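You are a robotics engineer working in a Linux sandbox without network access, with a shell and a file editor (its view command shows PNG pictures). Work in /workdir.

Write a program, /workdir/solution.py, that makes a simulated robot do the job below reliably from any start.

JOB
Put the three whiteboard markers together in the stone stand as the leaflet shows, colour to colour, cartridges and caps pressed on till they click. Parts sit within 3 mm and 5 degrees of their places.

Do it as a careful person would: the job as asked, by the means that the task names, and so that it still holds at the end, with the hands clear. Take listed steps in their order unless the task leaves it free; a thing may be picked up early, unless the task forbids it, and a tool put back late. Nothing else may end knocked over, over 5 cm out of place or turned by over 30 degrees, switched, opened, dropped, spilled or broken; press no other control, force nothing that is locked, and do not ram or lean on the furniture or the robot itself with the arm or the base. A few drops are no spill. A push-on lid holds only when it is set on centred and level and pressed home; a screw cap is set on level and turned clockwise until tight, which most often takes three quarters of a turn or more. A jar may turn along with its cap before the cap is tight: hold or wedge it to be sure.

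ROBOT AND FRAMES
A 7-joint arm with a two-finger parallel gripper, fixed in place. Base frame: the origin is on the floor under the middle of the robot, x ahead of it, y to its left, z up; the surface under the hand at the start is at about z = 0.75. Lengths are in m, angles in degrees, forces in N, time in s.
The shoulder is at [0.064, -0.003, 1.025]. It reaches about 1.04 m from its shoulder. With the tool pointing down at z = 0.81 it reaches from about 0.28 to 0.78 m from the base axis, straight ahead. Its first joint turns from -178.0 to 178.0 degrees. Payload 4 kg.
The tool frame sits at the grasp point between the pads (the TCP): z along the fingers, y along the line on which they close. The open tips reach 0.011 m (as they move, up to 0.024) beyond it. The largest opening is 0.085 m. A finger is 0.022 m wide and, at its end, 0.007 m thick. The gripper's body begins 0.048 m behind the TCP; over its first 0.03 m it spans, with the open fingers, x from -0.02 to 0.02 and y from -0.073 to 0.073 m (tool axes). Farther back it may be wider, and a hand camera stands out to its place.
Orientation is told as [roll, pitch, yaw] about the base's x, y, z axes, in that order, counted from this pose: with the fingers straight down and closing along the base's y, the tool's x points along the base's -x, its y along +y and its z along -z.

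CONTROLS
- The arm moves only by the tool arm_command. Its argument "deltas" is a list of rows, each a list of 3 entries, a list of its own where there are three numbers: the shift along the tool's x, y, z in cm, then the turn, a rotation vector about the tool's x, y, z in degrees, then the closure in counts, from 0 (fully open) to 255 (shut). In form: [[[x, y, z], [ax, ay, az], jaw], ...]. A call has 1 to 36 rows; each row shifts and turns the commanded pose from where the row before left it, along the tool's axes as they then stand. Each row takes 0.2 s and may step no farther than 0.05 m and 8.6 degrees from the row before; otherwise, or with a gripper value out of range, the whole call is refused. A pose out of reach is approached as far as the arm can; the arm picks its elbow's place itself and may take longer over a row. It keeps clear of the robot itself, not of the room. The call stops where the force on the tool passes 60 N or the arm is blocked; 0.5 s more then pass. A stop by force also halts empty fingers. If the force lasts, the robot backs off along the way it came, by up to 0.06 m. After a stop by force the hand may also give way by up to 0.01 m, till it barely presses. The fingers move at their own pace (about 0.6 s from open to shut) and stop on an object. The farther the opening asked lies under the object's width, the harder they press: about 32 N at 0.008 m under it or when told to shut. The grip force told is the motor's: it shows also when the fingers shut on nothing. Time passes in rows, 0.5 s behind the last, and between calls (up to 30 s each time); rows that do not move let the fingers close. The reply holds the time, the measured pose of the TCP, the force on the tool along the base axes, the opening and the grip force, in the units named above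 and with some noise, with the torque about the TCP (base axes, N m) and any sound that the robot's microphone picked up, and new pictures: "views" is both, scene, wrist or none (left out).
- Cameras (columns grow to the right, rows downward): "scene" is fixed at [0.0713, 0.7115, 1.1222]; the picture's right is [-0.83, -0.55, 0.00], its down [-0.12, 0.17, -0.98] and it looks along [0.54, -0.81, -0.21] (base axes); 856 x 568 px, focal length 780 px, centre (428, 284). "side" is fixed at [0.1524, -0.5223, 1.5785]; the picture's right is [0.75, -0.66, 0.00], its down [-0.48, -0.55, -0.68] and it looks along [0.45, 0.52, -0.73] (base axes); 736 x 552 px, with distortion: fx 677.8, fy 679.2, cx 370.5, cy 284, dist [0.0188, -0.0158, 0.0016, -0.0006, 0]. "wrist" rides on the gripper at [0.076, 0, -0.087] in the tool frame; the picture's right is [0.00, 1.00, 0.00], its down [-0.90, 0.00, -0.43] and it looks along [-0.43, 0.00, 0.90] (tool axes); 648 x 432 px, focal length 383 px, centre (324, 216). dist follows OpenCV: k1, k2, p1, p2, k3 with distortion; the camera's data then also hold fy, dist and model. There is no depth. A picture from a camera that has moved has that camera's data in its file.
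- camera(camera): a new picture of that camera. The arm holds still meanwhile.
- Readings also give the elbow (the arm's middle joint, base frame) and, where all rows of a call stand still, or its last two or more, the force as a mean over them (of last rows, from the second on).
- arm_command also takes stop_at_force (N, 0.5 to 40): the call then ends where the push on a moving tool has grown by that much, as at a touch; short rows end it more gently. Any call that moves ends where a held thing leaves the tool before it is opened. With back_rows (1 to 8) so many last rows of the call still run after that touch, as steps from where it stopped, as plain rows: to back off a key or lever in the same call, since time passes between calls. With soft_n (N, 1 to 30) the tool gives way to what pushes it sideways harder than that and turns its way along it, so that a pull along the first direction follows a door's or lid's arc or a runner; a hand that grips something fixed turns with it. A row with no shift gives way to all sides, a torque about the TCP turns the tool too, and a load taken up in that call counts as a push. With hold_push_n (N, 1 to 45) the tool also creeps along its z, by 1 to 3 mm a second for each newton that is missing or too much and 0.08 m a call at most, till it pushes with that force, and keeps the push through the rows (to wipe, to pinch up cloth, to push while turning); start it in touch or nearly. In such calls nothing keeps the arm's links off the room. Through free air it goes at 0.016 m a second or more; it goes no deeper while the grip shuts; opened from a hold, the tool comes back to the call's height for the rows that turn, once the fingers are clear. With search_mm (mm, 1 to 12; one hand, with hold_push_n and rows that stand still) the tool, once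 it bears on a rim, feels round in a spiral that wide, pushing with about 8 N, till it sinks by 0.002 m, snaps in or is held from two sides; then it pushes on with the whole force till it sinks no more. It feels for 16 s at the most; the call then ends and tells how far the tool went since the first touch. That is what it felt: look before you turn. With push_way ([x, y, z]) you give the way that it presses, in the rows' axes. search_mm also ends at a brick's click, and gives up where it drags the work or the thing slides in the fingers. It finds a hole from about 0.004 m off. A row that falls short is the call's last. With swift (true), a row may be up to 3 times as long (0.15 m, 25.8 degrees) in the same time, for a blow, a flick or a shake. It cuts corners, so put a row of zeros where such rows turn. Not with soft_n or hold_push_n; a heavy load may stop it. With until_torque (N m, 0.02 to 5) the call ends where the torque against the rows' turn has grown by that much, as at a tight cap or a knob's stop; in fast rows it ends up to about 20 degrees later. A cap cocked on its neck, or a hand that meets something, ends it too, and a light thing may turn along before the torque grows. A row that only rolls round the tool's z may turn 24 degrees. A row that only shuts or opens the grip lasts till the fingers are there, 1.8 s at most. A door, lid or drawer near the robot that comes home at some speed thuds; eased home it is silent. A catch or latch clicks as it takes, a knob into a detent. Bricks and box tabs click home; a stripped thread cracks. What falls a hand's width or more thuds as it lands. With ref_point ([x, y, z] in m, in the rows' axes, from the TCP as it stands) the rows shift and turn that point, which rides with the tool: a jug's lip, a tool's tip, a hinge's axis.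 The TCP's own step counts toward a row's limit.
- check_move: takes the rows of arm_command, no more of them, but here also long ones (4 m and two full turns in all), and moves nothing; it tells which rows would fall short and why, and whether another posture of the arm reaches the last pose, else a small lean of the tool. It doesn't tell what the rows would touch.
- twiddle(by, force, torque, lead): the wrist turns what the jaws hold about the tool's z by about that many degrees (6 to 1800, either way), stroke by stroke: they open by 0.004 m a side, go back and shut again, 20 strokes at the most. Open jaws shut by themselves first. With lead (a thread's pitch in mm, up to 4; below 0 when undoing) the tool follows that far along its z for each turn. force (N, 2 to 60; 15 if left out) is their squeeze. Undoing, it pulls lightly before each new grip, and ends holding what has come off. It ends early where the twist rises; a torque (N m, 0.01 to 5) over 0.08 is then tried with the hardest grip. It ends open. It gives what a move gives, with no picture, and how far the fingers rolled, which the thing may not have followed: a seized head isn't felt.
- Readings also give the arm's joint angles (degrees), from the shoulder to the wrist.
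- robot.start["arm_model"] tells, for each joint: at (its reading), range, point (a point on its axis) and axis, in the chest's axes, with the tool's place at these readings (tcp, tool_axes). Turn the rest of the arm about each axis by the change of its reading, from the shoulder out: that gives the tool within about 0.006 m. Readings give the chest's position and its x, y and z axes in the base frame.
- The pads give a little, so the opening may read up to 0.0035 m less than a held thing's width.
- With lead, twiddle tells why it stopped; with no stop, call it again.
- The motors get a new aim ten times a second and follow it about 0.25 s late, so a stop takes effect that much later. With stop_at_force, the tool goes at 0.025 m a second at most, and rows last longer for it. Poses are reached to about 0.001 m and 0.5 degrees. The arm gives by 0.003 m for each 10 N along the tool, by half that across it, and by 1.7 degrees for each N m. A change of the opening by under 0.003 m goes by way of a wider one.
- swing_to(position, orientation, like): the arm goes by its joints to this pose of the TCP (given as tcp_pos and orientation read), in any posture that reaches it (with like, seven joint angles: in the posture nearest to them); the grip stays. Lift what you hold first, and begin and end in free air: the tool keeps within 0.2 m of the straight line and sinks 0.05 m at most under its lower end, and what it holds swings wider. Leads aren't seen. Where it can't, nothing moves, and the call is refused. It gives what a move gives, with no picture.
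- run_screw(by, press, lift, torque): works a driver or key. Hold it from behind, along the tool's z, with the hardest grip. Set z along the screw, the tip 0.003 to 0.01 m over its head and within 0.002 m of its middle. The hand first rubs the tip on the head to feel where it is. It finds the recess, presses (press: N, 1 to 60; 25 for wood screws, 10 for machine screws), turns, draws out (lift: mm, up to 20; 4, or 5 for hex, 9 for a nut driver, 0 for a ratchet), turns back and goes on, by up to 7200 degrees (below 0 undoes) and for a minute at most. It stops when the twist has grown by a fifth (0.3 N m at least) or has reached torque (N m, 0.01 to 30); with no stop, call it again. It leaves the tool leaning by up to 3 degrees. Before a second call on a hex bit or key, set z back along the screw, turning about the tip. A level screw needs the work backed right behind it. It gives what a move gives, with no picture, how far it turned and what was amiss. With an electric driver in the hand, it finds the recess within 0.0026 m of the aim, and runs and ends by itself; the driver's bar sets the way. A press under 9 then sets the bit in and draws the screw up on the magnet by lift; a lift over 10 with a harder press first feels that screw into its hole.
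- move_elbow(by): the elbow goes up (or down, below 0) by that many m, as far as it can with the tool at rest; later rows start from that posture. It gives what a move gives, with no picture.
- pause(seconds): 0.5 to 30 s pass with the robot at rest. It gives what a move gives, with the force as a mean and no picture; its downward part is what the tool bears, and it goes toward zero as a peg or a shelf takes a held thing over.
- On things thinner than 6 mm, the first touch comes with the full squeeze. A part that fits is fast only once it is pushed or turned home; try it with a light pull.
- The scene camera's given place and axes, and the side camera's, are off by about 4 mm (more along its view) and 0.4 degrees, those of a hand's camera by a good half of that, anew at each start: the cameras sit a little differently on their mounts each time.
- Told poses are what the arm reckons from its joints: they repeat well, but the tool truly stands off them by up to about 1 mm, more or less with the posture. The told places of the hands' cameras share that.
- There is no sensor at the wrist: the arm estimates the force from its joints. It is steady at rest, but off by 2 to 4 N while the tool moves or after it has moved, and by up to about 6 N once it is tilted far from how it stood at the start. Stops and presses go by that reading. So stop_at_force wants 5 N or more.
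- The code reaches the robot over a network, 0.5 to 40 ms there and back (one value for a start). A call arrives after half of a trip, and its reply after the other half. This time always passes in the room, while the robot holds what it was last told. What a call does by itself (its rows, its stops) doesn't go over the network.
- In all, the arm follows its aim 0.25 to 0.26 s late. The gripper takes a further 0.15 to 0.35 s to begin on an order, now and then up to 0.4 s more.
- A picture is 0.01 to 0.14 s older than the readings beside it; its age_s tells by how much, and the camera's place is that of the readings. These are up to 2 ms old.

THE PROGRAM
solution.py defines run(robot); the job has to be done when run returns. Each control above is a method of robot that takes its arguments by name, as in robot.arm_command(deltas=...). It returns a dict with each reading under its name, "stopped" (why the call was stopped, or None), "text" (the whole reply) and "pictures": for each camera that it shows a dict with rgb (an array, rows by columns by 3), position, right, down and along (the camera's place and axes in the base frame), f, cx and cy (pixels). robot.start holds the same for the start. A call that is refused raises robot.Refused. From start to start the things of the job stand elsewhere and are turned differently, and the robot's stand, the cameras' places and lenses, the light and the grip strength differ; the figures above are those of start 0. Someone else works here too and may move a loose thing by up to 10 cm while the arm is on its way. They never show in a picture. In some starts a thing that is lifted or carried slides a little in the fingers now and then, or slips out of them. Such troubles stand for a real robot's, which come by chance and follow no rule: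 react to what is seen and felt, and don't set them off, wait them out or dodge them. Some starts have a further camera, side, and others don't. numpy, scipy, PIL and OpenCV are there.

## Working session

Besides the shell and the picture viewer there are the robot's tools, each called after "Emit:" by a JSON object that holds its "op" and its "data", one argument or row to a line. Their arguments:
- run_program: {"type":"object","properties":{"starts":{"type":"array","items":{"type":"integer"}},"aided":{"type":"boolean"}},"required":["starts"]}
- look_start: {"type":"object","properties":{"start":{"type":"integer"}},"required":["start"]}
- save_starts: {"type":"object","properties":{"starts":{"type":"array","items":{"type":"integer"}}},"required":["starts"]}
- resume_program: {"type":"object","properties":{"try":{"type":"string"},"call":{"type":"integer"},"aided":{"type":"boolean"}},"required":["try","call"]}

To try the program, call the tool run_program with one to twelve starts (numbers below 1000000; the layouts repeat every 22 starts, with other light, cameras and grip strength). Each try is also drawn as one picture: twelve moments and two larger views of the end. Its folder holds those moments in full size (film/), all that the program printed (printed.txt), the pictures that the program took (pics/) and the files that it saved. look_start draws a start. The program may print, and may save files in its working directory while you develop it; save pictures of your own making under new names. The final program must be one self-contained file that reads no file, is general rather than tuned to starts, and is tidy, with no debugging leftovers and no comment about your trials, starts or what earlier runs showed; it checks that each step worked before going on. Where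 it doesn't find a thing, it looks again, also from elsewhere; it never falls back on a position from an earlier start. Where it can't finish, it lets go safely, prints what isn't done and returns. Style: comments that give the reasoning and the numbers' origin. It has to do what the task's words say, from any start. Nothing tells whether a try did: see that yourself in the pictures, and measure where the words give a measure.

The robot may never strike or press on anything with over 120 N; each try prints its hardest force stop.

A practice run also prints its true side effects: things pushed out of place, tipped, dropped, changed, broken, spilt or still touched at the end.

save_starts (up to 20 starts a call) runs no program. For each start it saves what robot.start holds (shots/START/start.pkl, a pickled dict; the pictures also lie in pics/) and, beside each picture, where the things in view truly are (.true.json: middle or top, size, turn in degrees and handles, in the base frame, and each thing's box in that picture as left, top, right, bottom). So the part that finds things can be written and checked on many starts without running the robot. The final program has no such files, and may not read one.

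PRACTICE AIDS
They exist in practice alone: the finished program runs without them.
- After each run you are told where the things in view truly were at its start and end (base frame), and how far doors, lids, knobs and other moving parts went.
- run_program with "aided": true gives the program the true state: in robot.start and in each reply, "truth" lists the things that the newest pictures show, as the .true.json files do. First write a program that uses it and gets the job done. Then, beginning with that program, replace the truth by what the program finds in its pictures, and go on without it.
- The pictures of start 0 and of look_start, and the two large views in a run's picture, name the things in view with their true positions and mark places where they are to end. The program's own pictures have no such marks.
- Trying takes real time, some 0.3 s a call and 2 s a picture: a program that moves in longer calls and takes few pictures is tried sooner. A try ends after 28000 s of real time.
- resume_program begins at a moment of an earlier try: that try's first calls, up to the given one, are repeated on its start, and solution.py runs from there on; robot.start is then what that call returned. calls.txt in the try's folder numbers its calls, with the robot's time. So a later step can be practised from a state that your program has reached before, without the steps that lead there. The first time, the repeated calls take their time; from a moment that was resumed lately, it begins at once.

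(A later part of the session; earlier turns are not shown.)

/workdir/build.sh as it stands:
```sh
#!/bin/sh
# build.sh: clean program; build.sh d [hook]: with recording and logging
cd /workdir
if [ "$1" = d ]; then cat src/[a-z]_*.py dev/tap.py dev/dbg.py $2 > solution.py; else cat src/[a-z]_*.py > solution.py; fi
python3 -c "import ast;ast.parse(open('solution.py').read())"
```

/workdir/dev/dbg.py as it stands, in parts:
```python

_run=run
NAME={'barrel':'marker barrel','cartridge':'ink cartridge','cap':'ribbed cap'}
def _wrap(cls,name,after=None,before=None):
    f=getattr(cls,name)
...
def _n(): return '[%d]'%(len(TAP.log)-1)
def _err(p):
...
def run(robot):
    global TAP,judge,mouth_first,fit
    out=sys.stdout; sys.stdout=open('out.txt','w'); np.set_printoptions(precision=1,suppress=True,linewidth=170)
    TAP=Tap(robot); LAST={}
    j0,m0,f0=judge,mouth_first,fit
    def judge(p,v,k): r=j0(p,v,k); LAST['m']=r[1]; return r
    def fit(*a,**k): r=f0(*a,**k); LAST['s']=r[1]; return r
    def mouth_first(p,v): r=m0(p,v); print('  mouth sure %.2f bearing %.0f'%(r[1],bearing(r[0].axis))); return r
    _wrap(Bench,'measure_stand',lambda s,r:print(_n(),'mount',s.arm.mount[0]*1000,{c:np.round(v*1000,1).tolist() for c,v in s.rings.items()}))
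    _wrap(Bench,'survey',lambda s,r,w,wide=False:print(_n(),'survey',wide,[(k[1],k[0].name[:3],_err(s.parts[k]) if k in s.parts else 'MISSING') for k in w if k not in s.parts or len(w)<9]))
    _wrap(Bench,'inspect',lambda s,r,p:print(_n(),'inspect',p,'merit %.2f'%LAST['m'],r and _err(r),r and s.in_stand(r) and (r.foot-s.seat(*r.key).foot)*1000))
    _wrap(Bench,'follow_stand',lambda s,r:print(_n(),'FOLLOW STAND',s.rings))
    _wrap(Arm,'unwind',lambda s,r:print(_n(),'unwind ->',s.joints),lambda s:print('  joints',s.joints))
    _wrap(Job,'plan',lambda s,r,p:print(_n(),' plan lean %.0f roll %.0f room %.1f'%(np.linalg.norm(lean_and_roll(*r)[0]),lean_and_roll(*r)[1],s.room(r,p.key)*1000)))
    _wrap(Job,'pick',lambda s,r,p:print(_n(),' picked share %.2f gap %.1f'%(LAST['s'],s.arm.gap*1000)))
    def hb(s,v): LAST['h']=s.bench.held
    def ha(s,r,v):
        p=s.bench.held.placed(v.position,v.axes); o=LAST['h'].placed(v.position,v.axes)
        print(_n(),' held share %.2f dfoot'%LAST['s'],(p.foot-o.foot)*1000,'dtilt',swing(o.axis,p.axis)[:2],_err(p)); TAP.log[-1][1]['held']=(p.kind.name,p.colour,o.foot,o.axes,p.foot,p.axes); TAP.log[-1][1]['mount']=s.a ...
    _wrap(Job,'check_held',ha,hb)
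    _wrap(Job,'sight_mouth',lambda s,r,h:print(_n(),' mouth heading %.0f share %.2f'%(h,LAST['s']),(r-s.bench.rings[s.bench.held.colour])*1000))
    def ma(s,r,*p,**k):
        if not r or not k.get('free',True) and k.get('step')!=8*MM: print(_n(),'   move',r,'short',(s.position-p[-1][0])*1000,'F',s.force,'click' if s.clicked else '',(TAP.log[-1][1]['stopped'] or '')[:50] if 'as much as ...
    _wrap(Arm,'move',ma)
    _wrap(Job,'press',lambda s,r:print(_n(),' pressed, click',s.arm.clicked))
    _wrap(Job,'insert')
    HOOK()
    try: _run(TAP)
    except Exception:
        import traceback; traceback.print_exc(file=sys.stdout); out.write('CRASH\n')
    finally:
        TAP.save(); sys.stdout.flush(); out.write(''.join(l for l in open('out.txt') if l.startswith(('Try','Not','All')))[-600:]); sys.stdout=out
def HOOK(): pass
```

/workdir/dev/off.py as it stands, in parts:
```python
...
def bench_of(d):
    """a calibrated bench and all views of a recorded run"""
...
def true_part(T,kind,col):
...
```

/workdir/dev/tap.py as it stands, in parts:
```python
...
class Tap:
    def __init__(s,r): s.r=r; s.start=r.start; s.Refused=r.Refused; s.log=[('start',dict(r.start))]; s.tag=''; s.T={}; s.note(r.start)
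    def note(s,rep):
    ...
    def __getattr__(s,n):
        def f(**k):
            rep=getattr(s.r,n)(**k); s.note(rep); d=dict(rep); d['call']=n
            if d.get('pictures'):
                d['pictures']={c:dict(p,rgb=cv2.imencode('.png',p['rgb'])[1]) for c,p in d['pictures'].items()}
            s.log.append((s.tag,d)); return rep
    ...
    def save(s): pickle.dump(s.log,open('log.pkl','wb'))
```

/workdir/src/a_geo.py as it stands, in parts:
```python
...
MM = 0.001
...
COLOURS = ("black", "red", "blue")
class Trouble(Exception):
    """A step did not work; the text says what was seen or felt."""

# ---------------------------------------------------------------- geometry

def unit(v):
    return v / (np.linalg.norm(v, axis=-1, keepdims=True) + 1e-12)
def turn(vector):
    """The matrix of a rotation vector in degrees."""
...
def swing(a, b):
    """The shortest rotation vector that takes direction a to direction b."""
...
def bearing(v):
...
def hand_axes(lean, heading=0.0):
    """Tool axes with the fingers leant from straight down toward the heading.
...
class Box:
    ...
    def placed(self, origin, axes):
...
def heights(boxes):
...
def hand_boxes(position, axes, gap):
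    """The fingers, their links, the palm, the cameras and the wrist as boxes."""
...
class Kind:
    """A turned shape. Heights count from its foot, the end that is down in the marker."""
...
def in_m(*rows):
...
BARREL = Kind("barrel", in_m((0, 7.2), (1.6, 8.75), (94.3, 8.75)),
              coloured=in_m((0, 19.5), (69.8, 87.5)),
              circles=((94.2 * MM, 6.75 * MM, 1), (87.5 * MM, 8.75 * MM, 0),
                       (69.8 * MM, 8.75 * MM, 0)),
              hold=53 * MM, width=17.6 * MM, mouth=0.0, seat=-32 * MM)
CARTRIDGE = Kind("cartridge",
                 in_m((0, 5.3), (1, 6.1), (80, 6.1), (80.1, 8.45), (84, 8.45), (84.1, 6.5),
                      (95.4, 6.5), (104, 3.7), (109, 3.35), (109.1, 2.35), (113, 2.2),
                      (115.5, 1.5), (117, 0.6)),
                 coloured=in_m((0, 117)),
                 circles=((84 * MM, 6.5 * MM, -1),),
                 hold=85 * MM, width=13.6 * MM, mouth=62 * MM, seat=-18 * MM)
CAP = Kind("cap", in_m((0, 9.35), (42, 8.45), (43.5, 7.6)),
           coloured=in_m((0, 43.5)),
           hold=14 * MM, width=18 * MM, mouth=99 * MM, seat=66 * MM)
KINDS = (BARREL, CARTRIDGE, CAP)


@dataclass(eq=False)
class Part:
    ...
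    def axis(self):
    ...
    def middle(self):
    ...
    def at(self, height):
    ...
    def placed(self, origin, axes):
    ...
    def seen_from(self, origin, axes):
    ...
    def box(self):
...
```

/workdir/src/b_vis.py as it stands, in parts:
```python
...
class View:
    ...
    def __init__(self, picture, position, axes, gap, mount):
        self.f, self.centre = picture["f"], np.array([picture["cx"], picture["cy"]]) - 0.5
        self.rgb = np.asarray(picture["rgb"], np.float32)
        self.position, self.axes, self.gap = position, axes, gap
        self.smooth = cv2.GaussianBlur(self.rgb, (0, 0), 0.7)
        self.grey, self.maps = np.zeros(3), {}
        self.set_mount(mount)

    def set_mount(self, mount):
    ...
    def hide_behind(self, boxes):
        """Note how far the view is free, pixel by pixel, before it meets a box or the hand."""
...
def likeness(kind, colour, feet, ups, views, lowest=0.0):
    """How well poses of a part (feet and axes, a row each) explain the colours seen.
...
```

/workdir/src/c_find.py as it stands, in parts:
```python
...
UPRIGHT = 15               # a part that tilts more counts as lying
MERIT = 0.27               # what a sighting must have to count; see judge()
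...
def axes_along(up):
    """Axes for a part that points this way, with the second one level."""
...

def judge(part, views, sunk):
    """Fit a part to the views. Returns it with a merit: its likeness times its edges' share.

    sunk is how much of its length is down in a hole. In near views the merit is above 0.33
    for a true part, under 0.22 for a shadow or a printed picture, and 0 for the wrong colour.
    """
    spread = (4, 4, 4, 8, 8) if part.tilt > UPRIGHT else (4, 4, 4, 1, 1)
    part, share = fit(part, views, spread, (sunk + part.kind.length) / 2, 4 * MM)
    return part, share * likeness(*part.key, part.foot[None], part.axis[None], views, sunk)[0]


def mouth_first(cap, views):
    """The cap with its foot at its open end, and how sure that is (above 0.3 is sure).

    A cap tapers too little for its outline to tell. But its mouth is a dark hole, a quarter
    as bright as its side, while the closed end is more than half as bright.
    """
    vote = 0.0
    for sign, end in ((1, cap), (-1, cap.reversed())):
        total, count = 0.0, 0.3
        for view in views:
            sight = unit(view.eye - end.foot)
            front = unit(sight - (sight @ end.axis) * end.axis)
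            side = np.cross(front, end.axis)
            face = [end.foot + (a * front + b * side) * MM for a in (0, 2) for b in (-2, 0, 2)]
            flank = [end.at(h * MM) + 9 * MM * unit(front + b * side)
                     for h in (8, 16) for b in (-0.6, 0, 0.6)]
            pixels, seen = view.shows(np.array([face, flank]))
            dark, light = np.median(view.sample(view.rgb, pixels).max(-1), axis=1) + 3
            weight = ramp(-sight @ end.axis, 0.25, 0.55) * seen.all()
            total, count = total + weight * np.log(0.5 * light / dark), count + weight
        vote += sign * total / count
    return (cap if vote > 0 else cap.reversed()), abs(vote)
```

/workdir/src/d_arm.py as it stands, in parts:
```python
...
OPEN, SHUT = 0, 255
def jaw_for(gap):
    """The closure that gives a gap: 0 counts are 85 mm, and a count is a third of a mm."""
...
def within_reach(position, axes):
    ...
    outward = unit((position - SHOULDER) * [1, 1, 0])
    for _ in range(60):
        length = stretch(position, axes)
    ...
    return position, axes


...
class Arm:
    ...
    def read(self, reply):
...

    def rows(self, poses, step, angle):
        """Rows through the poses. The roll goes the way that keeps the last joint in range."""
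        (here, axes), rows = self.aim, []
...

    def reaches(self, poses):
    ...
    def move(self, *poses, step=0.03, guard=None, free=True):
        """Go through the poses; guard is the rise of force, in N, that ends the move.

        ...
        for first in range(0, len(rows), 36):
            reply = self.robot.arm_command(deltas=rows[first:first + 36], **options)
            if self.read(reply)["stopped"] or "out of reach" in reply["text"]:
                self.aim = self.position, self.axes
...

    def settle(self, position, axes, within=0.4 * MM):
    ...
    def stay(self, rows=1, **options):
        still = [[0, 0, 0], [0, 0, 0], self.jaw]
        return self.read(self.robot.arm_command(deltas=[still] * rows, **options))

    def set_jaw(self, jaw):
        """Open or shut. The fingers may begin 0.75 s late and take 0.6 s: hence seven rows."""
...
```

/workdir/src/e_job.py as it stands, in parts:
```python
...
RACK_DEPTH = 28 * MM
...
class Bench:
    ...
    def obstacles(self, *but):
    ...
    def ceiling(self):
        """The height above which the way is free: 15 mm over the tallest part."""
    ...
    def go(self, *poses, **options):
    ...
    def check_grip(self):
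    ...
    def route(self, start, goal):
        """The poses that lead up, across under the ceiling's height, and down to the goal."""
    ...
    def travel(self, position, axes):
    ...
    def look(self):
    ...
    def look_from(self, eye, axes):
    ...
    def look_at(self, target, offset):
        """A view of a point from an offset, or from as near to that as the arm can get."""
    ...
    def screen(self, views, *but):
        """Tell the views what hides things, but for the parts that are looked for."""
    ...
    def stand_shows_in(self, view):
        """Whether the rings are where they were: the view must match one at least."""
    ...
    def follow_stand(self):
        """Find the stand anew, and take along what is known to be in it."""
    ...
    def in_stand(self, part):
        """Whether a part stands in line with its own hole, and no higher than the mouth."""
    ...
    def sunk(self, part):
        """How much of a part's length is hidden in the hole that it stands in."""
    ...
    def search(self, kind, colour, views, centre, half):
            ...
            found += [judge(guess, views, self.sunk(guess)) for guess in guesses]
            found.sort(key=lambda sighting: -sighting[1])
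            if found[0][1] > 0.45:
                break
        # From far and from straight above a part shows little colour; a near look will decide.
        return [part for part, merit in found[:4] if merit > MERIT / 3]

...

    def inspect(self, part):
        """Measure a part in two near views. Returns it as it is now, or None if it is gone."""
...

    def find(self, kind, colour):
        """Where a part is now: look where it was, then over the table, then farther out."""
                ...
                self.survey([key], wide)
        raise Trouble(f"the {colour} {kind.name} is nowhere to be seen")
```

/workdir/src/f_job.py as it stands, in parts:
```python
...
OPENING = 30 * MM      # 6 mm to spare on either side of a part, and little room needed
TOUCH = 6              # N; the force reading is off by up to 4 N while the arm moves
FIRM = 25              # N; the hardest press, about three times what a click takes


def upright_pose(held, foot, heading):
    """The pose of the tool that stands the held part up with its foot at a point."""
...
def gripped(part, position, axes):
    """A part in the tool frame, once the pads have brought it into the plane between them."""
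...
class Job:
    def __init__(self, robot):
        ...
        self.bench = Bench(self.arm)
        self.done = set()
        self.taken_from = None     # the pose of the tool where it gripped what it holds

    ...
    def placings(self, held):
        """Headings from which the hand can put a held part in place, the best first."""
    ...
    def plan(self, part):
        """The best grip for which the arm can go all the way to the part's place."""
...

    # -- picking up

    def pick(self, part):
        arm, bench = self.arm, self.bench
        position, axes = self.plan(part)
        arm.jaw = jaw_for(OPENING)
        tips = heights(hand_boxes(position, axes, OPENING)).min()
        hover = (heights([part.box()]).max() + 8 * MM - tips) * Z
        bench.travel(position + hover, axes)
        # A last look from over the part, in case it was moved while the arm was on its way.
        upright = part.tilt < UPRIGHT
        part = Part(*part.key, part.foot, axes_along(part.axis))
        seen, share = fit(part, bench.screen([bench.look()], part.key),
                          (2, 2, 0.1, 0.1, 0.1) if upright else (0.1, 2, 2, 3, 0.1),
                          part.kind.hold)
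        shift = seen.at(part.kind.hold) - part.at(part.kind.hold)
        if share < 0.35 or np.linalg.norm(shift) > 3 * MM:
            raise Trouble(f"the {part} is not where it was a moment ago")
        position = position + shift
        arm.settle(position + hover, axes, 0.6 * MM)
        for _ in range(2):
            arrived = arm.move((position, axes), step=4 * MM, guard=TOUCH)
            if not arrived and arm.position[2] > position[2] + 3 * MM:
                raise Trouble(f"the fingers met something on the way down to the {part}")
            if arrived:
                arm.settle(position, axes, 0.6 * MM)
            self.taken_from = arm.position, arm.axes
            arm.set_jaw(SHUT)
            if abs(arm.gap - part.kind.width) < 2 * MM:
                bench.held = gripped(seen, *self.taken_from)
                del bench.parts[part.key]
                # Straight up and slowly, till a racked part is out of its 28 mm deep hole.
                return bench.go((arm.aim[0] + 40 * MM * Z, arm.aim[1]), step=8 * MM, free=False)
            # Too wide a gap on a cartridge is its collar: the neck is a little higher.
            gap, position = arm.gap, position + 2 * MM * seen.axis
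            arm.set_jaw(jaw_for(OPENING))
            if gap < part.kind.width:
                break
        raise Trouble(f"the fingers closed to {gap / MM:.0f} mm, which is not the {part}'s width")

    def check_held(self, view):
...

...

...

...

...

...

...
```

```bash
cd /workdir; python3 - <<'E'
def sub(p,old,new):
    s=open(p).read(); assert old in s,(p,old); open(p,'w').write(s.replace(old,new))
def between(p,a,b,new):
    s=open(p).read(); i=s.index(a); j=s.index(b,i) if b else len(s); open(p,'w').write(s[:i]+new+s[j:])
between('src/a_geo.py','CARTRIDGE = Kind','KINDS =','''CARTRIDGE = Kind("cartridge",
                 in_m((0, 5.3), (1.1, 6.35), (80, 6.4), (80.1, 8.5), (84.2, 8.75), (84.25, 6.9),
                      (95.6, 6.65), (99.6, 5.6), (104.1, 3.95), (109, 3.45), (109.1, 2.35),
                      (113.2, 2.3), (115.5, 1.6), (117.1, 0.8)),
                 coloured=in_m((0, 117)),
                 circles=((84.2 * MM, 8.75 * MM, 1), (84.25 * MM, 6.9 * MM, -1),
                          (109 * MM, 3.45 * MM, 1), (109.1 * MM, 2.35 * MM, -1)),
                 hold=85 * MM, width=13.6 * MM, mouth=62 * MM, seat=-18 * MM)
CAP = Kind("cap", in_m((0, 9.55), (41.8, 8.7), (43.5, 7.9)),
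           coloured=in_m((0, 43.5)),
           circles=((43.5 * MM, 7.9 * MM, 0),),
           hold=14 * MM, width=18 * MM, mouth=99 * MM, seat=66 * MM)
''')
between('src/c_find.py','def judge(','def mouth_first','''def judge(part, views, sunk):
    """Fit a part to the views. Returns it, the share of its edges found, and its merit.

    sunk is how much of its length is down in a hole. The merit is that share times the
    likeness. In near views it is above 0.33 for a true part, under 0.24 for a shadow or a
    printed picture, and 0 for the wrong colour.
    """
    spread = (4, 4, 4, 8, 8) if part.tilt > UPRIGHT else (4, 4, 4, 1, 1)
    part, share = fit(part, views, spread, (sunk + part.kind.length) / 2, 4 * MM)
    like = likeness(*part.key, part.foot[None], part.axis[None], views, sunk)[0]
    return part, share, share * like


''')
sub('src/d_arm.py','for _ in range(60):','for _ in range(150):')
sub('src/d_arm.py','''            reply = self.robot.arm_command(deltas=rows[first:first + 36], **options)
            if self.read(reply)["stopped"] or''','''            reply = self.command(rows[first:first + 36], **options)
            if reply["stopped"] or''')
sub('src/d_arm.py','''        return self.read(self.robot.arm_command(deltas=[still] * rows, **options))''','''        return self.command([still] * rows, **options)''')
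sub('src/d_arm.py','''    def rows(self, poses''','''    def command(self, rows, **options):
        try:
            return self.read(self.robot.arm_command(deltas=rows, **options))
        except self.robot.Refused as refusal:
            raise Trouble(f"a move was refused ({refusal})") from None

    def rows(self, poses''')
e='src/e_job.py'
sub(e,"found.sort(key=lambda sighting: -sighting[1])\n            if found[0][1] > 0.45:","found.sort(key=lambda sighting: -sighting[2])\n            if found[0][2] > 0.45:")
sub(e,"return [part for part, merit in found[:4] if merit > MERIT / 3]","return [part for part, _, merit in found[:3] if merit > 0.4 * MERIT]")
between(e,'    def inspect(self','    def find(self','''    def near_views(self, part, angles):
        """Views of a part from round about, 0.135 m over the ceiling."""
        height = self.ceiling() + 0.135 - part.middle[2]
        if part.tilt > UPRIGHT:    # from beyond either end, to see into a cap's mouth
            offset = 0.75 * height * unit(part.axis * [1, 1, 0])
        else:
            offset = 0.5 * height * unit(np.cross(Z, part.middle))
        offset *= np.sign(offset @ (self.arm.position - part.middle) + 1e-9)
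        return [self.look_at(part.middle, height * Z + turn(angle * Z) @ offset)
                for angle in angles]

    def confirm(self, part, views):
        """The part as the views show it, or None if it is not there."""
        seen, share, merit = judge(part, self.screen(views, part.key), self.sunk(part))
        # Black hardly stands out from the dark stone, so in the stand the edges alone may do:
        # above 0.52 of them are found if the part is there, and under 0.41 if it is not.
        return seen if merit > MERIT or share > 0.47 and self.in_stand(seen) else None

    def inspect(self, part):
        """Measure a part from near by. Returns it as it is now, or None if it is gone."""
        views = self.near_views(part, (0, 180))
        seen = self.confirm(part, views)
        if seen and seen.kind is CAP and seen.tilt > UPRIGHT:
            seen, sureness = mouth_first(seen, views)
            if sureness < 0.3:
                views += self.screen(self.near_views(seen, (35, -35, -145, 145)), part.key)
                seen = mouth_first(seen, views)[0]
            seen = judge(seen, views, 0.0)[0]
        return seen

''')
sub(e,'raise Trouble(f"the {colour} {kind.name} is nowhere to be seen")','raise Lost(f"the {colour} {kind.name} is nowhere to be seen")')
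sub('src/a_geo.py','''

# ---------------------------------------------------------------- geometry''','''

class Lost(Trouble):
    """A part does not show anywhere on the table."""


# ---------------------------------------------------------------- geometry''')
f='src/f_job.py'
sub(f,'''        self.done = set()
''','''        self.pressed = set()       # the parts that were felt or heard to go home
        self.done = set()          # those of them that were then seen in place
''')
between(f,'    # -- picking up',None,'''    # -- picking up

    def grip(self, part):
        """Close the fingers on a part, where it is."""
        arm, bench = self.arm, self.bench
        position, axes = self.plan(part)
        arm.jaw = jaw_for(OPENING)
        tips = heights(hand_boxes(position, axes, OPENING)).min()
        hover = (heights([part.box()]).max() + 8 * MM - tips) * Z
        bench.travel(position + hover, axes)
        # A last look from over the part, in case it was moved while the arm was on its way.
        # One picture cannot tell depth, so only the shifts that it can tell are left free.
        part = Part(*part.key, part.foot, axes_along(part.axis))
        spread = (2, 2, 0.1, 0.1, 0.1) if part.tilt < UPRIGHT else (0.1, 2, 2, 3, 0.1)
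        seen, share = fit(part, bench.screen([bench.look()], part.key), spread, part.kind.hold)
        shift = seen.at(part.kind.hold) - part.at(part.kind.hold)
        if share < 0.35 or np.linalg.norm(shift) > 3 * MM:
            raise Trouble(f"the {part} is not where it was a moment ago")
        position = position + shift
        arm.settle(position + hover, axes, 0.8 * MM)
        for _ in range(2):
            if arm.move((position, axes), step=4 * MM, guard=TOUCH):
                arm.settle(position, axes, 0.6 * MM)
            elif arm.position[2] > position[2] + 3 * MM:
                raise Trouble(f"the fingers met something on the way down to the {part}")
            self.taken_from = arm.position, arm.axes
            arm.set_jaw(SHUT)
            if abs(arm.gap - part.kind.width) < 2 * MM:
                bench.held = gripped(seen, *self.taken_from)
                del bench.parts[part.key]
                return
            # Too wide a gap on a cartridge is its collar: the neck is a little higher.
            gap, position = arm.gap, position + 2 * MM * seen.axis
            arm.set_jaw(jaw_for(OPENING))
            if gap < part.kind.width:
                break
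        raise Trouble(f"the fingers closed to {gap / MM:.0f} mm, which is not the {part}'s width")

    def lift(self, height):
        """Straight up and slowly, since the part may be in a hole."""
        position, axes = self.arm.aim
        self.bench.go((position + height * Z, axes), step=8 * MM, free=False)

    def fit_held(self, view):
        """How a view shows the part to sit in the fingers; it may have slid or turned."""
        held = self.bench.held
        view.hide_behind(self.bench.obstacles())
        part, pivot = held.placed(view.position, view.axes), held.kind.hold + 10 * MM
        spread = (1, 0.4, 3, 0.4, 2)    # the pads leave it free only in their own plane
        best, share = fit(part, [view], spread, pivot, 1.5 * MM)
        if share < 0.65:
            for slide, tilt in itertools.product((0, -5, -11, 5), (0, -5, 5, -12, 12)):
                axes = turn(tilt * part.axes[:, 1]) @ part.axes
                foot = part.at(pivot) + (slide * MM - pivot) * axes[:, 2]
                other, better = fit(Part(*part.key, foot, axes), [view], spread, pivot, 1.5 * MM)
                if better > share + 0.05:
                    best, share = other, better
        return best.seen_from(view.position, view.axes)

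    # -- putting in

    def choose_heading(self):
        arm, bench = self.arm, self.bench
        for _, heading, poses in self.placings(bench.held):
            if arm.reaches(bench.route(arm.aim, poses[0]) + poses[1:]):
                return heading
        raise Trouble(f"the hand cannot take the {bench.held} to its place")

    def take_aim(self, heading):
        """Measure the held part and its place. Returns the middle of what it must meet."""
        bench, (kind, colour) = self.bench, self.bench.held.key
        lean = np.degrees(np.arctan2(bench.held.axis[0], -bench.held.axis[2]))
        if not -3 <= lean <= 37:
            lean, heading = 25, bearing(bench.rings[colour])
        axes, ahead = hand_axes(lean, heading), turn(heading * Z) @ X
        for _ in range(2):
            # From nearly straight above, a wrong height does not make for a wrong place.
            eye = bench.rings[colour] + (kind.mouth + 0.12) * Z
            views = [bench.look_from(eye + shift * MM * ahead, axes) for shift in (-25, -5)]
            if bench.stand_shows_in(views[1]):
                break
            bench.follow_stand()
        # An edge behind the part's pale far end can mislead a fit. So there are two fits, with
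        # different backgrounds, and what was known before; the two that agree best count.
        witnesses = [self.fit_held(view) for view in views[::-1]] + [bench.held]
        bench.held = min(itertools.combinations(witnesses, 2),
                         key=lambda pair: np.linalg.norm(pair[0].foot - pair[1].foot))[0]
        if kind is BARREL:
            return bench.rings[colour]
        base = bench.parts[KINDS[KINDS.index(kind) - 1], colour]
        base, share = fit(base, bench.screen(views, base.key), (2, 2, 0.1, 0.5, 0.5),
                          0.8 * base.kind.length)
        if share < 0.3 or not bench.in_stand(base):
            self.done.discard(base.key)
            raise Trouble(f"the {base} is no longer in its place")
        return base.at(base.kind.length)

    def insert(self):
        """Lower the held part into or onto its place, till it meets its seat or its catch."""
        arm, bench = self.arm, self.bench
        # The chamfers take in a part that is up to 2 mm off. If a second fresh aim misses
        # too, the aim itself is off: then try to each side of it.
        for side in MM * np.array([0 * X, 0 * X, 1.5 * X, -1.5 * X, 1.5 * Y, -1.5 * Y]):
            heading = self.choose_heading()
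            mouth = self.take_aim(heading) + side
            held, seat = bench.held, bench.seat(*bench.held.key).foot + side / 2
            bench.travel(*upright_pose(held, mouth + 8 * MM * Z, heading))
            arm.settle(*upright_pose(held, mouth + 4 * MM * Z, heading))
            arm.clicked = False
            if arm.move(upright_pose(held, mouth - 9 * MM * Z, heading),
                        step=1.5 * MM, guard=TOUCH - 1, free=False):
                # A barrel has play in its hole: lead the marker to the middle on the way down.
                arm.move(*(upright_pose(held, seat + z * MM * Z, heading) for z in (12, -8)),
                         step=3 * MM, guard=TOUCH, free=False)
            bench.check_grip()
            # Whatever else it may land on, a rim or the stone, is 18 mm higher or more.
            foot = held.placed(arm.position, arm.axes).foot
            if foot[2] < seat[2] + 9 * MM:
                return
            self.lift(mouth[2] + 8 * MM - foot[2])
        raise Trouble(f"the {bench.held} does not go in")

    def press(self):
        """Push down till it clicks, ease off, and let go. The arm gives 1 mm for each 1.4 N."""
        arm, bench = self.arm, self.bench
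        (position, axes), slack, key = arm.aim, arm.force[2], bench.held.key
        for depth in np.arange(4, 29, 3) * MM:
            if arm.clicked or arm.force[2] - slack > (TOUCH if key[0] is BARREL else FIRM):
                self.pressed.add(key)
                break
            arm.move((position - depth * Z, axes), step=2 * MM, free=False)
        if arm.aim[0][2] < position[2]:
            arm.move((np.r_[position[:2], arm.position[2] + 1 * MM], axes), step=4 * MM, free=False)
        bench.held, bench.parts[key] = None, bench.seat(*key)
        arm.set_jaw(jaw_for(OPENING))

    def let_go(self):
        """Set a held part down where it came from, and open the hand."""
        arm, bench = self.arm, self.bench
        try:
            if bench.held:
                position, axes = self.taken_from
                bench.travel(position + 40 * MM * Z, axes)
                arm.move((position, axes), step=3 * MM, guard=TOUCH)
                bench.parts[bench.held.key] = bench.held.placed(arm.position, arm.axes)
        except Trouble as trouble:
            print(f"While setting a part down, {trouble}.")
        bench.held = None
        arm.set_jaw(jaw_for(OPENING))

    # -- the steps

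    def is_home(self, part):
        """Heights are seen to about 1 mm, so only the press can tell that a catch has taken."""
        return (part.key in self.pressed and self.bench.in_stand(part)
                and part.foot[2] < self.bench.seat(*part.key).foot[2] + 2.5 * MM)

    def advance(self, kind, colour):
        """Look at a part. Unless it is home, put it there; the next look will check that."""
        part = self.bench.find(kind, colour)
        if self.is_home(part):
            self.done.add(part.key)
            return
        self.pressed.discard(part.key)
        self.grip(part)
        self.arm.clicked = False
        if not self.bench.in_stand(part):
            self.lift(RACK_DEPTH + 12 * MM)
            self.insert()
        self.press()

    def review(self):
        """A last look at the markers: the work on one may have upset another."""
        bench = self.bench
        views = bench.near_views(bench.seat(CAP, COLOURS[1]), (0, 180))
        for colour in COLOURS:
            if (CAP, colour) in self.done:
                cap = bench.confirm(bench.parts[CAP, colour], views)
                if not (cap and self.is_home(cap)):
                    self.done.discard((CAP, colour))

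    def attempt(self, step, *arguments):
        """Carry a step out. Returns what went wrong, if anything, with the hand empty."""
        try:
            step(*arguments)
        except Trouble as trouble:
            print(f"Trouble: {trouble}.")
            self.let_go()
            return trouble
        return None

    def assemble(self, tries):
        """Go through the leaflet's steps in order; a part waits for the one under it."""
        while True:
            ready = [(kind, colour) for kind, colour in STEPS
                     if (kind, colour) not in self.done and tries[kind, colour] > 0
                     and all((k, colour) in self.done for k in KINDS[:KINDS.index(kind)])]
            if not ready:
                return
            trouble = self.attempt(self.advance, *ready[0])
            tries[ready[0]] -= 4 if isinstance(trouble, Lost) else 1

    def work(self):
        bench = self.bench
        for step in (bench.go_home, bench.measure_stand, bench.take_stock):
            if all(self.attempt(step) for _ in range(3)):
                return
        tries = dict.fromkeys(STEPS, 8)
        self.assemble(tries)
        self.attempt(self.review)
        self.assemble(tries)


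def run(robot):
    job = Job(robot)
    job.work()
    job.attempt(job.bench.go_home)
    missing = [f"{colour} {kind.name}" for kind, colour in STEPS if (kind, colour) not in job.done]
    print("Not in place: " + ", ".join(missing) if missing else "All three markers are together.")
''')
sub(f,"FIRM = 25              # N; the hardest press, about three times what a click takes\n","FIRM = 25              # N; the hardest press, twice what a cap's click takes\nSTEPS = [(kind, colour) for kind in KINDS for colour in COLOURS]\n")
sub('src/b_vis.py','''        self.rgb = np.asarray(picture["rgb"], np.float32)
''','''        self.rgb = np.asarray(picture["rgb"], np.float32)
        if "dist" in picture:    # straighten the picture, so that a pinhole model does for all
            told, ideal = (np.array([[self.f, 0, self.centre[0]], [0, fy, self.centre[1]], Z])
                           for fy in (picture["fy"], self.f))
            self.rgb = cv2.undistort(self.rgb, told, np.array(picture["dist"]), None, ideal)
''')
d='dev/dbg.py'
between(d,"    def judge(p,v,k)","    def fit(","    def judge(p,v,k): r=j0(p,v,k); LAST['m']=r[2]; LAST['js']=r[1]; return r\n")
between(d,"    _wrap(Bench,'inspect'","    _wrap(Bench,'follow_stand'","""    _wrap(Bench,'inspect')
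    _wrap(Job,'review')
    _wrap(Bench,'confirm',lambda s,r,p,v:print(_n(),'t%d'%(time.time()-T0),'confirm',p,'share %.2f merit %.2f'%(LAST['js'],LAST['m']),r and _err(r),r and s.in_stand(r) and (r.foot-s.seat(*r.key).foot)*1000))
""")
between(d,"    _wrap(Job,'pick'","    def ma(","""    _wrap(Job,'grip',lambda s,r,p:print(_n(),' gripped share %.2f gap %.1f'%(LAST['s'],s.arm.gap*1000)))
    def ha(s,r,v):
        p=r.placed(v.position,v.axes); o=s.bench.held.placed(v.position,v.axes)
        print(_n(),' held share %.2f dfoot'%LAST['s'],(p.foot-o.foot)*1000,'dtilt',swing(o.axis,p.axis)[:2],_err(p) if v.position is s.arm.position else '')
        e=[e for t,e in TAP.log if e.get('pictures') and np.allclose(e.get('tcp_pos',0),v.position)][-1]; e['held']=(p.kind.name,p.colour,o.foot,o.axes,p.foot,p.axes); e['mount']=s.arm.mount
    _wrap(Job,'fit_held',ha)
    _wrap(Job,'take_aim',lambda s,r,h:print(_n(),' mouth heading %.0f share %.2f'%(h,LAST['s']),(r-s.bench.rings[s.bench.held.colour])*1000))
""")
sub(d,"    TAP=Tap(robot); LAST={}\n","    TAP=Tap(robot); LAST={}; T0=time.time(); C0=time.process_time()\n")
sub(d,"        TAP.save();","        print('real',time.time()-T0,'cpu',time.process_time()-C0,'calls',TAP.spent); TAP.save();")
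sub(d,"(('Try','Not','All'))","(('Trou','Not','All','While'))")
sub(d,"'click' if s.clicked else ''","'snap' if 'snap' in TAP.log[-1][1]['text'] else ''")
sub(d,"_run=run\n","_run=run\nimport time\n")
sub('dev/tap.py',"rep=getattr(s.r,n)(**k);","t0=time.time(); rep=getattr(s.r,n)(**k); e=s.spent.setdefault(n+('_pic' if 'views' in k else ''),[0,0]); e[0]+=1; e[1]=round(e[1]+time.time()-t0,1);")
sub('dev/tap.py',"s.tag='';","s.tag=''; s.spent={};")
E
./build.sh d; cat > dev/t8.py <<'E'
exec(open('dev/off.py').read())
for d,items in (('runs/014_start2',[(1,'black',145,0),(1,'red',205,0),(1,'blue',238,0),(2,'black',303,0),(2,'blue',455,0),(1,'black',201,1),(1,'red',234,1),(1,'blue',299,1),(2,'black',335,1),(2,'red',451,1),(2,'blue',487,1),(1,'black',74,2),(1,'red',104,2),(1,'blue',141,2),(2,'black',201,2),(2,'red',234,2),(2,'blue',299,2)]),('runs/014_start0',[(1,'black',186,0),(1,'red',282,0),(1,'blue',491,0),(1,'black',112,2),(1,'red',142,2),(1,'blue',182,2)])):
  b,vs,T=bench_of(d); T0=vs[12].truth
  for j,c,i,st in items:
    views=[v for v in vs if i-4<v.i<=i]; k=KINDS[j]
    b.parts={(k,c):b.seat(k,c) for k in KINDS[:j]} if st else {}
    p=b.seat(k,c) if st else true_part(T0,k,c); b.screen(views)
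    q,sh,m=judge(p,views,b.sunk(p)); print(c,k.name,['racked','seated','ABSENT'][st],(q.middle-p.middle)*1000,'%.2f %.2f'%(sh,m))
E
python3 dev/t8.py
```

```text
black cartridge racked [ 0.33 -0.04  0.49] 0.71 0.45
red cartridge racked [0.57 0.18 0.33] 0.71 0.60
blue cartridge racked [ 0.59 -0.06  0.28] 0.60 0.46
black cap racked [ 0.11  0.04 -0.09] 0.76 0.65
blue cap racked [-0.04  0.18 -0.01] 0.81 0.67
black cartridge seated [ 0.07 -0.02 -0.24] 0.64 0.26
red cartridge seated [-1.15  0.11 -0.41] 0.67 0.61
blue cartridge seated [-0.29  0.41 -0.41] 0.69 0.63
black cap seated [ 0.34  0.2  -0.38] 0.77 0.12
red cap seated [ 0.41  0.44 -0.24] 0.64 0.46
blue cap seated [ 0.22  0.06 -0.35] 0.68 0.42
black cartridge ABSENT [ 0.41  0.18 -0.78] 0.23 0.04
red cartridge ABSENT [ 1.54 -0.02 -1.22] 0.24 0.00
blue cartridge ABSENT [-0.15 -0.12 -2.16] 0.22 0.00
black cap ABSENT [-0.34 -0.92 -1.66] 0.29 0.10
red cap ABSENT [0.   0.7  0.94] 0.23 0.12
blue cap ABSENT [1.74 2.25 1.87] 0.14 0.08
black cartridge racked [ 1.2   0.11 -0.35] 0.65 0.40
red cartridge racked [ 1.3   0.33 -0.19] 0.74 0.60
blue cartridge racked [ 1.41  0.1  -0.51] 0.78 0.62
black cartridge ABSENT [-0.28 -0.06 -0.62] 0.22 0.04
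red cartridge ABSENT [ 0.24 -1.05  0.31] 0.23 0.00
blue cartridge ABSENT [-0.03  0.57 -2.38] 0.19 0.00
```

```bash
cd /workdir; sed -i 's/above 0.52 of them are found if the part is there, and under 0.41 if it is not./above 0.52 of them are found if the part is there, and under 0.35 if it is not./; s/share > 0.47 and/share > 0.45 and/' src/e_job.py; ./build.sh d
cat > dev/mon.sh <<'E'
#!/bin/sh
while true; do echo "$(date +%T) $(free -m | awk 'NR==2{print $3}') $(ps -eo pcpu,rss,comm | grep -i python | awk '{printf "%s/%d ", $1,$2/1024}')"; sleep 30; done > /tmp/mon.txt
E
chmod +x dev/mon.sh; nohup setsid dev/mon.sh >/dev/null 2>&1 &
```

```text
(no output)
```

Emit:
{"op": "run_program", "data": {
  "starts": [47,51,52,57],
  "aided": true
}}

```text
start 47: the program ran to its end; ended at 573 s after 380 calls; force stops 0; side effects: none; picture: runs/015_start47/film.png
truly, at the start (base frame, m): black marker barrel middle [0.63, 0.195, 0.806], turned -90.0 degrees; red marker barrel middle [0.63, 0.14, 0.806], turned -90.0 degrees; blue marker barrel middle [0.63, 0.25, 0.806], turned -90.0 degrees; black ink cartridge middle [0.69, -0.29, 0.817], turned -90.0 degrees; black ribbed cap middle [0.514, -0.363, 0.759], turned 168.0 degrees; red ink cartridge middle [0.69, -0.18, 0.817], turned -90.0 degrees; red ribbed cap middle [0.737, -0.019, 0.781], turned 64.0 degrees; blue ink cartridge middle [0.69, -0.235, 0.817], turned -90.0 degrees; blue ribbed cap middle [0.649, -0.24, 0.781], turned 31.0 degrees; stone marker stand middle [0.65, -0.02, 0.78], turned -90.0 degrees; marker work board middle [0.65, -0.02, 0.768], turned -90.0 degrees; wooden bead middle [0.593, 0.33, 0.771], turned 10.0 degrees; wooden bead middle [0.579, 0.337, 0.771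], turned -14.0 degrees; wooden bead middle [0.565, 0.344, 0.771], turned -40.0 degrees; wooden bead middle [0.55, 0.351, 0.771], turned -65.0 degrees; wooden bead middle [0.536, 0.358, 0.771], turned -90.0 degrees
truly, at the end (base frame, m): black marker barrel middle [0.65, 0.04, 0.816], turned -151.0 degrees; red marker barrel middle [0.65, -0.02, 0.816], turned -104.0 degrees; blue marker barrel middle [0.65, -0.08, 0.816], turned -112.0 degrees; black ink cartridge middle [0.65, 0.04, 0.842], turned -38.0 degrees; black ribbed cap middle [0.65, 0.04, 0.889], turned -105.0 degrees; red ink cartridge middle [0.65, -0.02, 0.842], turned -45.0 degrees; red ribbed cap middle [0.65, -0.02, 0.889], turned 66.0 degrees; blue ink cartridge middle [0.65, -0.08, 0.842], turned -72.0 degrees; blue ribbed cap middle [0.65, -0.08, 0.889], turned 37.0 degrees; stone marker stand middle [0.65, -0.02, 0.78], turned -90.0 degrees; marker work board middle [0.65, -0.02, 0.768], turned -90.0 degrees; marker leaflet middle [0.902, -0.01, 0.883], turned -90.0 degrees
truly, parts that move: paper drawer slides from 0 (shut) to 300 (open) mm: 0 at the start, 0 to 0 on the way, 0 at the end; binder clip lever turns from 0 (shut) to 38 (open) degrees: -0 at the start, -0 to -0 on the way, -0 at the end; case lid turns from 0 (shut) to 170 (open) degrees: -0 at the start, -0 to -0 on the way, -0 at the end; upper notebook cover turns from 0 (shut) to 178 (open) degrees: -0 at the start, -0 to -0 on the way, -0 at the end; lower notebook cover turns from 0 (shut) to 178 (open) degrees: -0 at the start, -0 to -0 on the way, -0 at the end
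All three markers are together.

start 51: the program ran to its end; ended at 507 s after 343 calls; force stops 0; side effects: none; picture: runs/015_start51/film.png
truly, at the start (base frame, m): black marker barrel middle [0.58, 0.245, 0.806], turned -90.0 degrees; red marker barrel middle [0.58, 0.19, 0.806], turned -90.0 degrees; blue marker barrel middle [0.58, 0.3, 0.806], turned -90.0 degrees; black ink cartridge middle [0.64, -0.24, 0.817], turned -90.0 degrees; black ribbed cap middle [0.728, -0.329, 0.772], turned -94.0 degrees; red ink cartridge middle [0.64, -0.13, 0.817], turned -90.0 degrees; red ribbed cap middle [0.426, 0.057, 0.759], turned -89.0 degrees; blue ink cartridge middle [0.64, -0.185, 0.817], turned -90.0 degrees; blue ribbed cap middle [0.716, 0.107, 0.781], turned -126.0 degrees; stone marker stand middle [0.6, 0.03, 0.78], turned -90.0 degrees; marker work board middle [0.6, 0.03, 0.768], turned -90.0 degrees; paper drawer middle [0.389, -0.148, 0.649], slid to 0.0 (shut 0.0, open 0.3); marker leaflet middle [0.852, 0.04, 0.883], turned -90.0 degrees; wooden bead middle [0.543, 0.38, 0.771], turned 10.0 degrees; wooden bead middle [0.529, 0.387, 0.771], turned -14.0 degrees
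truly, at the end (base frame, m): black marker barrel middle [0.6, 0.09, 0.816], turned -123.0 degrees; red marker barrel middle [0.6, 0.03, 0.816], turned -108.0 degrees; blue marker barrel middle [0.6, -0.03, 0.816], turned -108.0 degrees; black ink cartridge middle [0.6, 0.09, 0.842], turned -32.0 degrees; black ribbed cap middle [0.6, 0.09, 0.889], turned -54.0 degrees; red ink cartridge middle [0.6, 0.03, 0.842], turned -48.0 degrees; red ribbed cap middle [0.6, 0.03, 0.889], turned 153.0 degrees; blue ink cartridge middle [0.6, -0.03, 0.842], turned -74.0 degrees; blue ribbed cap middle [0.6, -0.03, 0.889], turned -135.0 degrees; stone marker stand middle [0.6, 0.03, 0.78], turned -90.0 degrees; marker work board middle [0.6, 0.03, 0.768], turned -90.0 degrees; marker leaflet middle [0.852, 0.04, 0.883], turned -90.0 degrees
truly, parts that move: paper drawer slides from 0 (shut) to 300 (open) mm: 0 at the start, 0 to 0 on the way, 0 at the end; case lid turns from 0 (shut) to 170 (open) degrees: -0 at the start, -0 to -0 on the way, -0 at the end
All three markers are together.

start 52: the program ran to its end; ended at 787 s after 503 calls; force stops 0; side effects: none; picture: runs/015_start52/film.png
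truly, at the start (base frame, m): black marker barrel middle [0.63, 0.245, 0.806], turned -90.0 degrees; red marker barrel middle [0.63, 0.19, 0.806], turned -90.0 degrees; blue marker barrel middle [0.63, 0.3, 0.806], turned -90.0 degrees; black ink cartridge middle [0.69, -0.24, 0.817], turned -90.0 degrees; black ribbed cap middle [0.573, -0.029, 0.781], turned 20.0 degrees; red ink cartridge middle [0.69, -0.13, 0.817], turned -90.0 degrees; red ribbed cap middle [0.618, -0.178, 0.781], turned -115.0 degrees; blue ink cartridge middle [0.69, -0.185, 0.817], turned -90.0 degrees; blue ribbed cap middle [0.574, -0.31, 0.764], turned 30.0 degrees; scribble pad middle [0.595, -0.4, 0.754], turned -98.0 degrees; stone marker stand middle [0.65, 0.03, 0.78], turned -90.0 degrees; paper drawer middle [0.439, -0.148, 0.649], slid to 0.0 (shut 0.0, open 0.3); marker work board middle [0.65, 0.03, 0.768], turned -90.0 degrees
truly, at the end (base frame, m): black marker barrel middle [0.65, 0.089, 0.816], turned -142.0 degrees; red marker barrel middle [0.651, 0.03, 0.816], turned -107.0 degrees; blue marker barrel middle [0.649, -0.03, 0.816], turned -115.0 degrees; black ink cartridge middle [0.596, 0.074, 0.817], turned -30.0 degrees; black ribbed cap middle [0.573, -0.029, 0.781], turned 20.0 degrees; red ink cartridge middle [0.651, 0.03, 0.842], turned -47.0 degrees; red ribbed cap middle [0.651, 0.03, 0.889], turned -100.0 degrees; blue ink cartridge middle [0.65, -0.03, 0.842], turned -75.0 degrees; blue ribbed cap middle [0.65, -0.03, 0.889], turned 54.0 degrees; stone marker stand middle [0.65, 0.03, 0.78], turned -90.0 degrees; marker work board middle [0.65, 0.03, 0.768], turned -90.0 degrees; marker leaflet middle [0.902, 0.04, 0.883], turned -90.0 degrees
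truly, parts that move: paper drawer slides from 0 (shut) to 300 (open) mm: 0 at the start, 0 to 0 on the way, 0 at the end; binder clip lever turns from 0 (shut) to 38 (open) degrees: -0 at the start, -0 to -0 on the way, -0 at the end; case lid turns from 0 (shut) to 170 (open) degrees: -0 at the start, -0 to -0 on the way, -0 at the end; upper notebook cover turns from 0 (shut) to 178 (open) degrees: -0 at the start, -0 to -0 on the way, -0 at the end; lower notebook cover turns from 0 (shut) to 178 (open) degrees: -0 at the start, -0 to -0 on the way, -0 at the end
Trouble: the black cartridge slipped out of the fingers.
Trouble: the black cartridge is nowhere to be seen.
Trouble: the black cartridge is nowhere to be seen.
Trouble: the blue cap slipped out of the fingers.
Not in place: black cartridge, black cap

start 57: the program ran to its end; ended at 485 s after 343 calls; force stops 0; side effects: none; picture: runs/015_start57/film.png
truly, at the start (base frame, m): black marker barrel middle [0.58, 0.195, 0.806], turned -90.0 degrees; red marker barrel middle [0.58, 0.14, 0.806], turned -90.0 degrees; blue marker barrel middle [0.58, 0.25, 0.806], turned -90.0 degrees; black ink cartridge middle [0.64, -0.29, 0.817], turned -90.0 degrees; black ribbed cap middle [0.545, -0.239, 0.781], turned 150.0 degrees; red ink cartridge middle [0.64, -0.18, 0.817], turned -90.0 degrees; red ribbed cap middle [0.482, -0.216, 0.781], turned -173.0 degrees; blue ink cartridge middle [0.64, -0.235, 0.817], turned -90.0 degrees; blue ribbed cap middle [0.479, -0.337, 0.781], turned 83.0 degrees; stone marker stand middle [0.6, -0.02, 0.78], turned -90.0 degrees; marker work board middle [0.6, -0.02, 0.768], turned -90.0 degrees; scribble pad middle [0.545, -0.45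, 0.754], turned -98.0 degrees; paper drawer middle [0.389, -0.198, 0.649], slid to 0.0 (shut 0.0, open 0.3)
truly, at the end (base frame, m): black marker barrel middle [0.599, 0.04, 0.816], turned -155.0 degrees; red marker barrel middle [0.6, -0.02, 0.816], turned -104.0 degrees; blue marker barrel middle [0.599, -0.08, 0.816], turned -112.0 degrees; black ink cartridge middle [0.599, 0.04, 0.842], turned -36.0 degrees; black ribbed cap middle [0.599, 0.04, 0.889], turned 174.0 degrees; red ink cartridge middle [0.6, -0.02, 0.842], turned -44.0 degrees; red ribbed cap middle [0.6, -0.02, 0.889], turned -149.0 degrees; blue ink cartridge middle [0.599, -0.08, 0.842], turned -71.0 degrees; blue ribbed cap middle [0.599, -0.08, 0.889], turned 118.0 degrees; stone marker stand middle [0.6, -0.02, 0.78], turned -90.0 degrees; marker work board middle [0.6, -0.02, 0.768], turned -90.0 degrees; marker leaflet middle [0.852, -0.01, 0.883], turned -90.0 degrees
truly, parts that move: paper drawer slides from 0 (shut) to 300 (open) mm: 0 at the start, 0 to 0 on the way, 0 at the end; binder clip lever turns from 0 (shut) to 38 (open) degrees: -0 at the start, -0 to -0 on the way, -0 at the end; case lid turns from 0 (shut) to 170 (open) degrees: -0 at the start, -0 to -0 on the way, -0 at the end
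All three markers are together.
```

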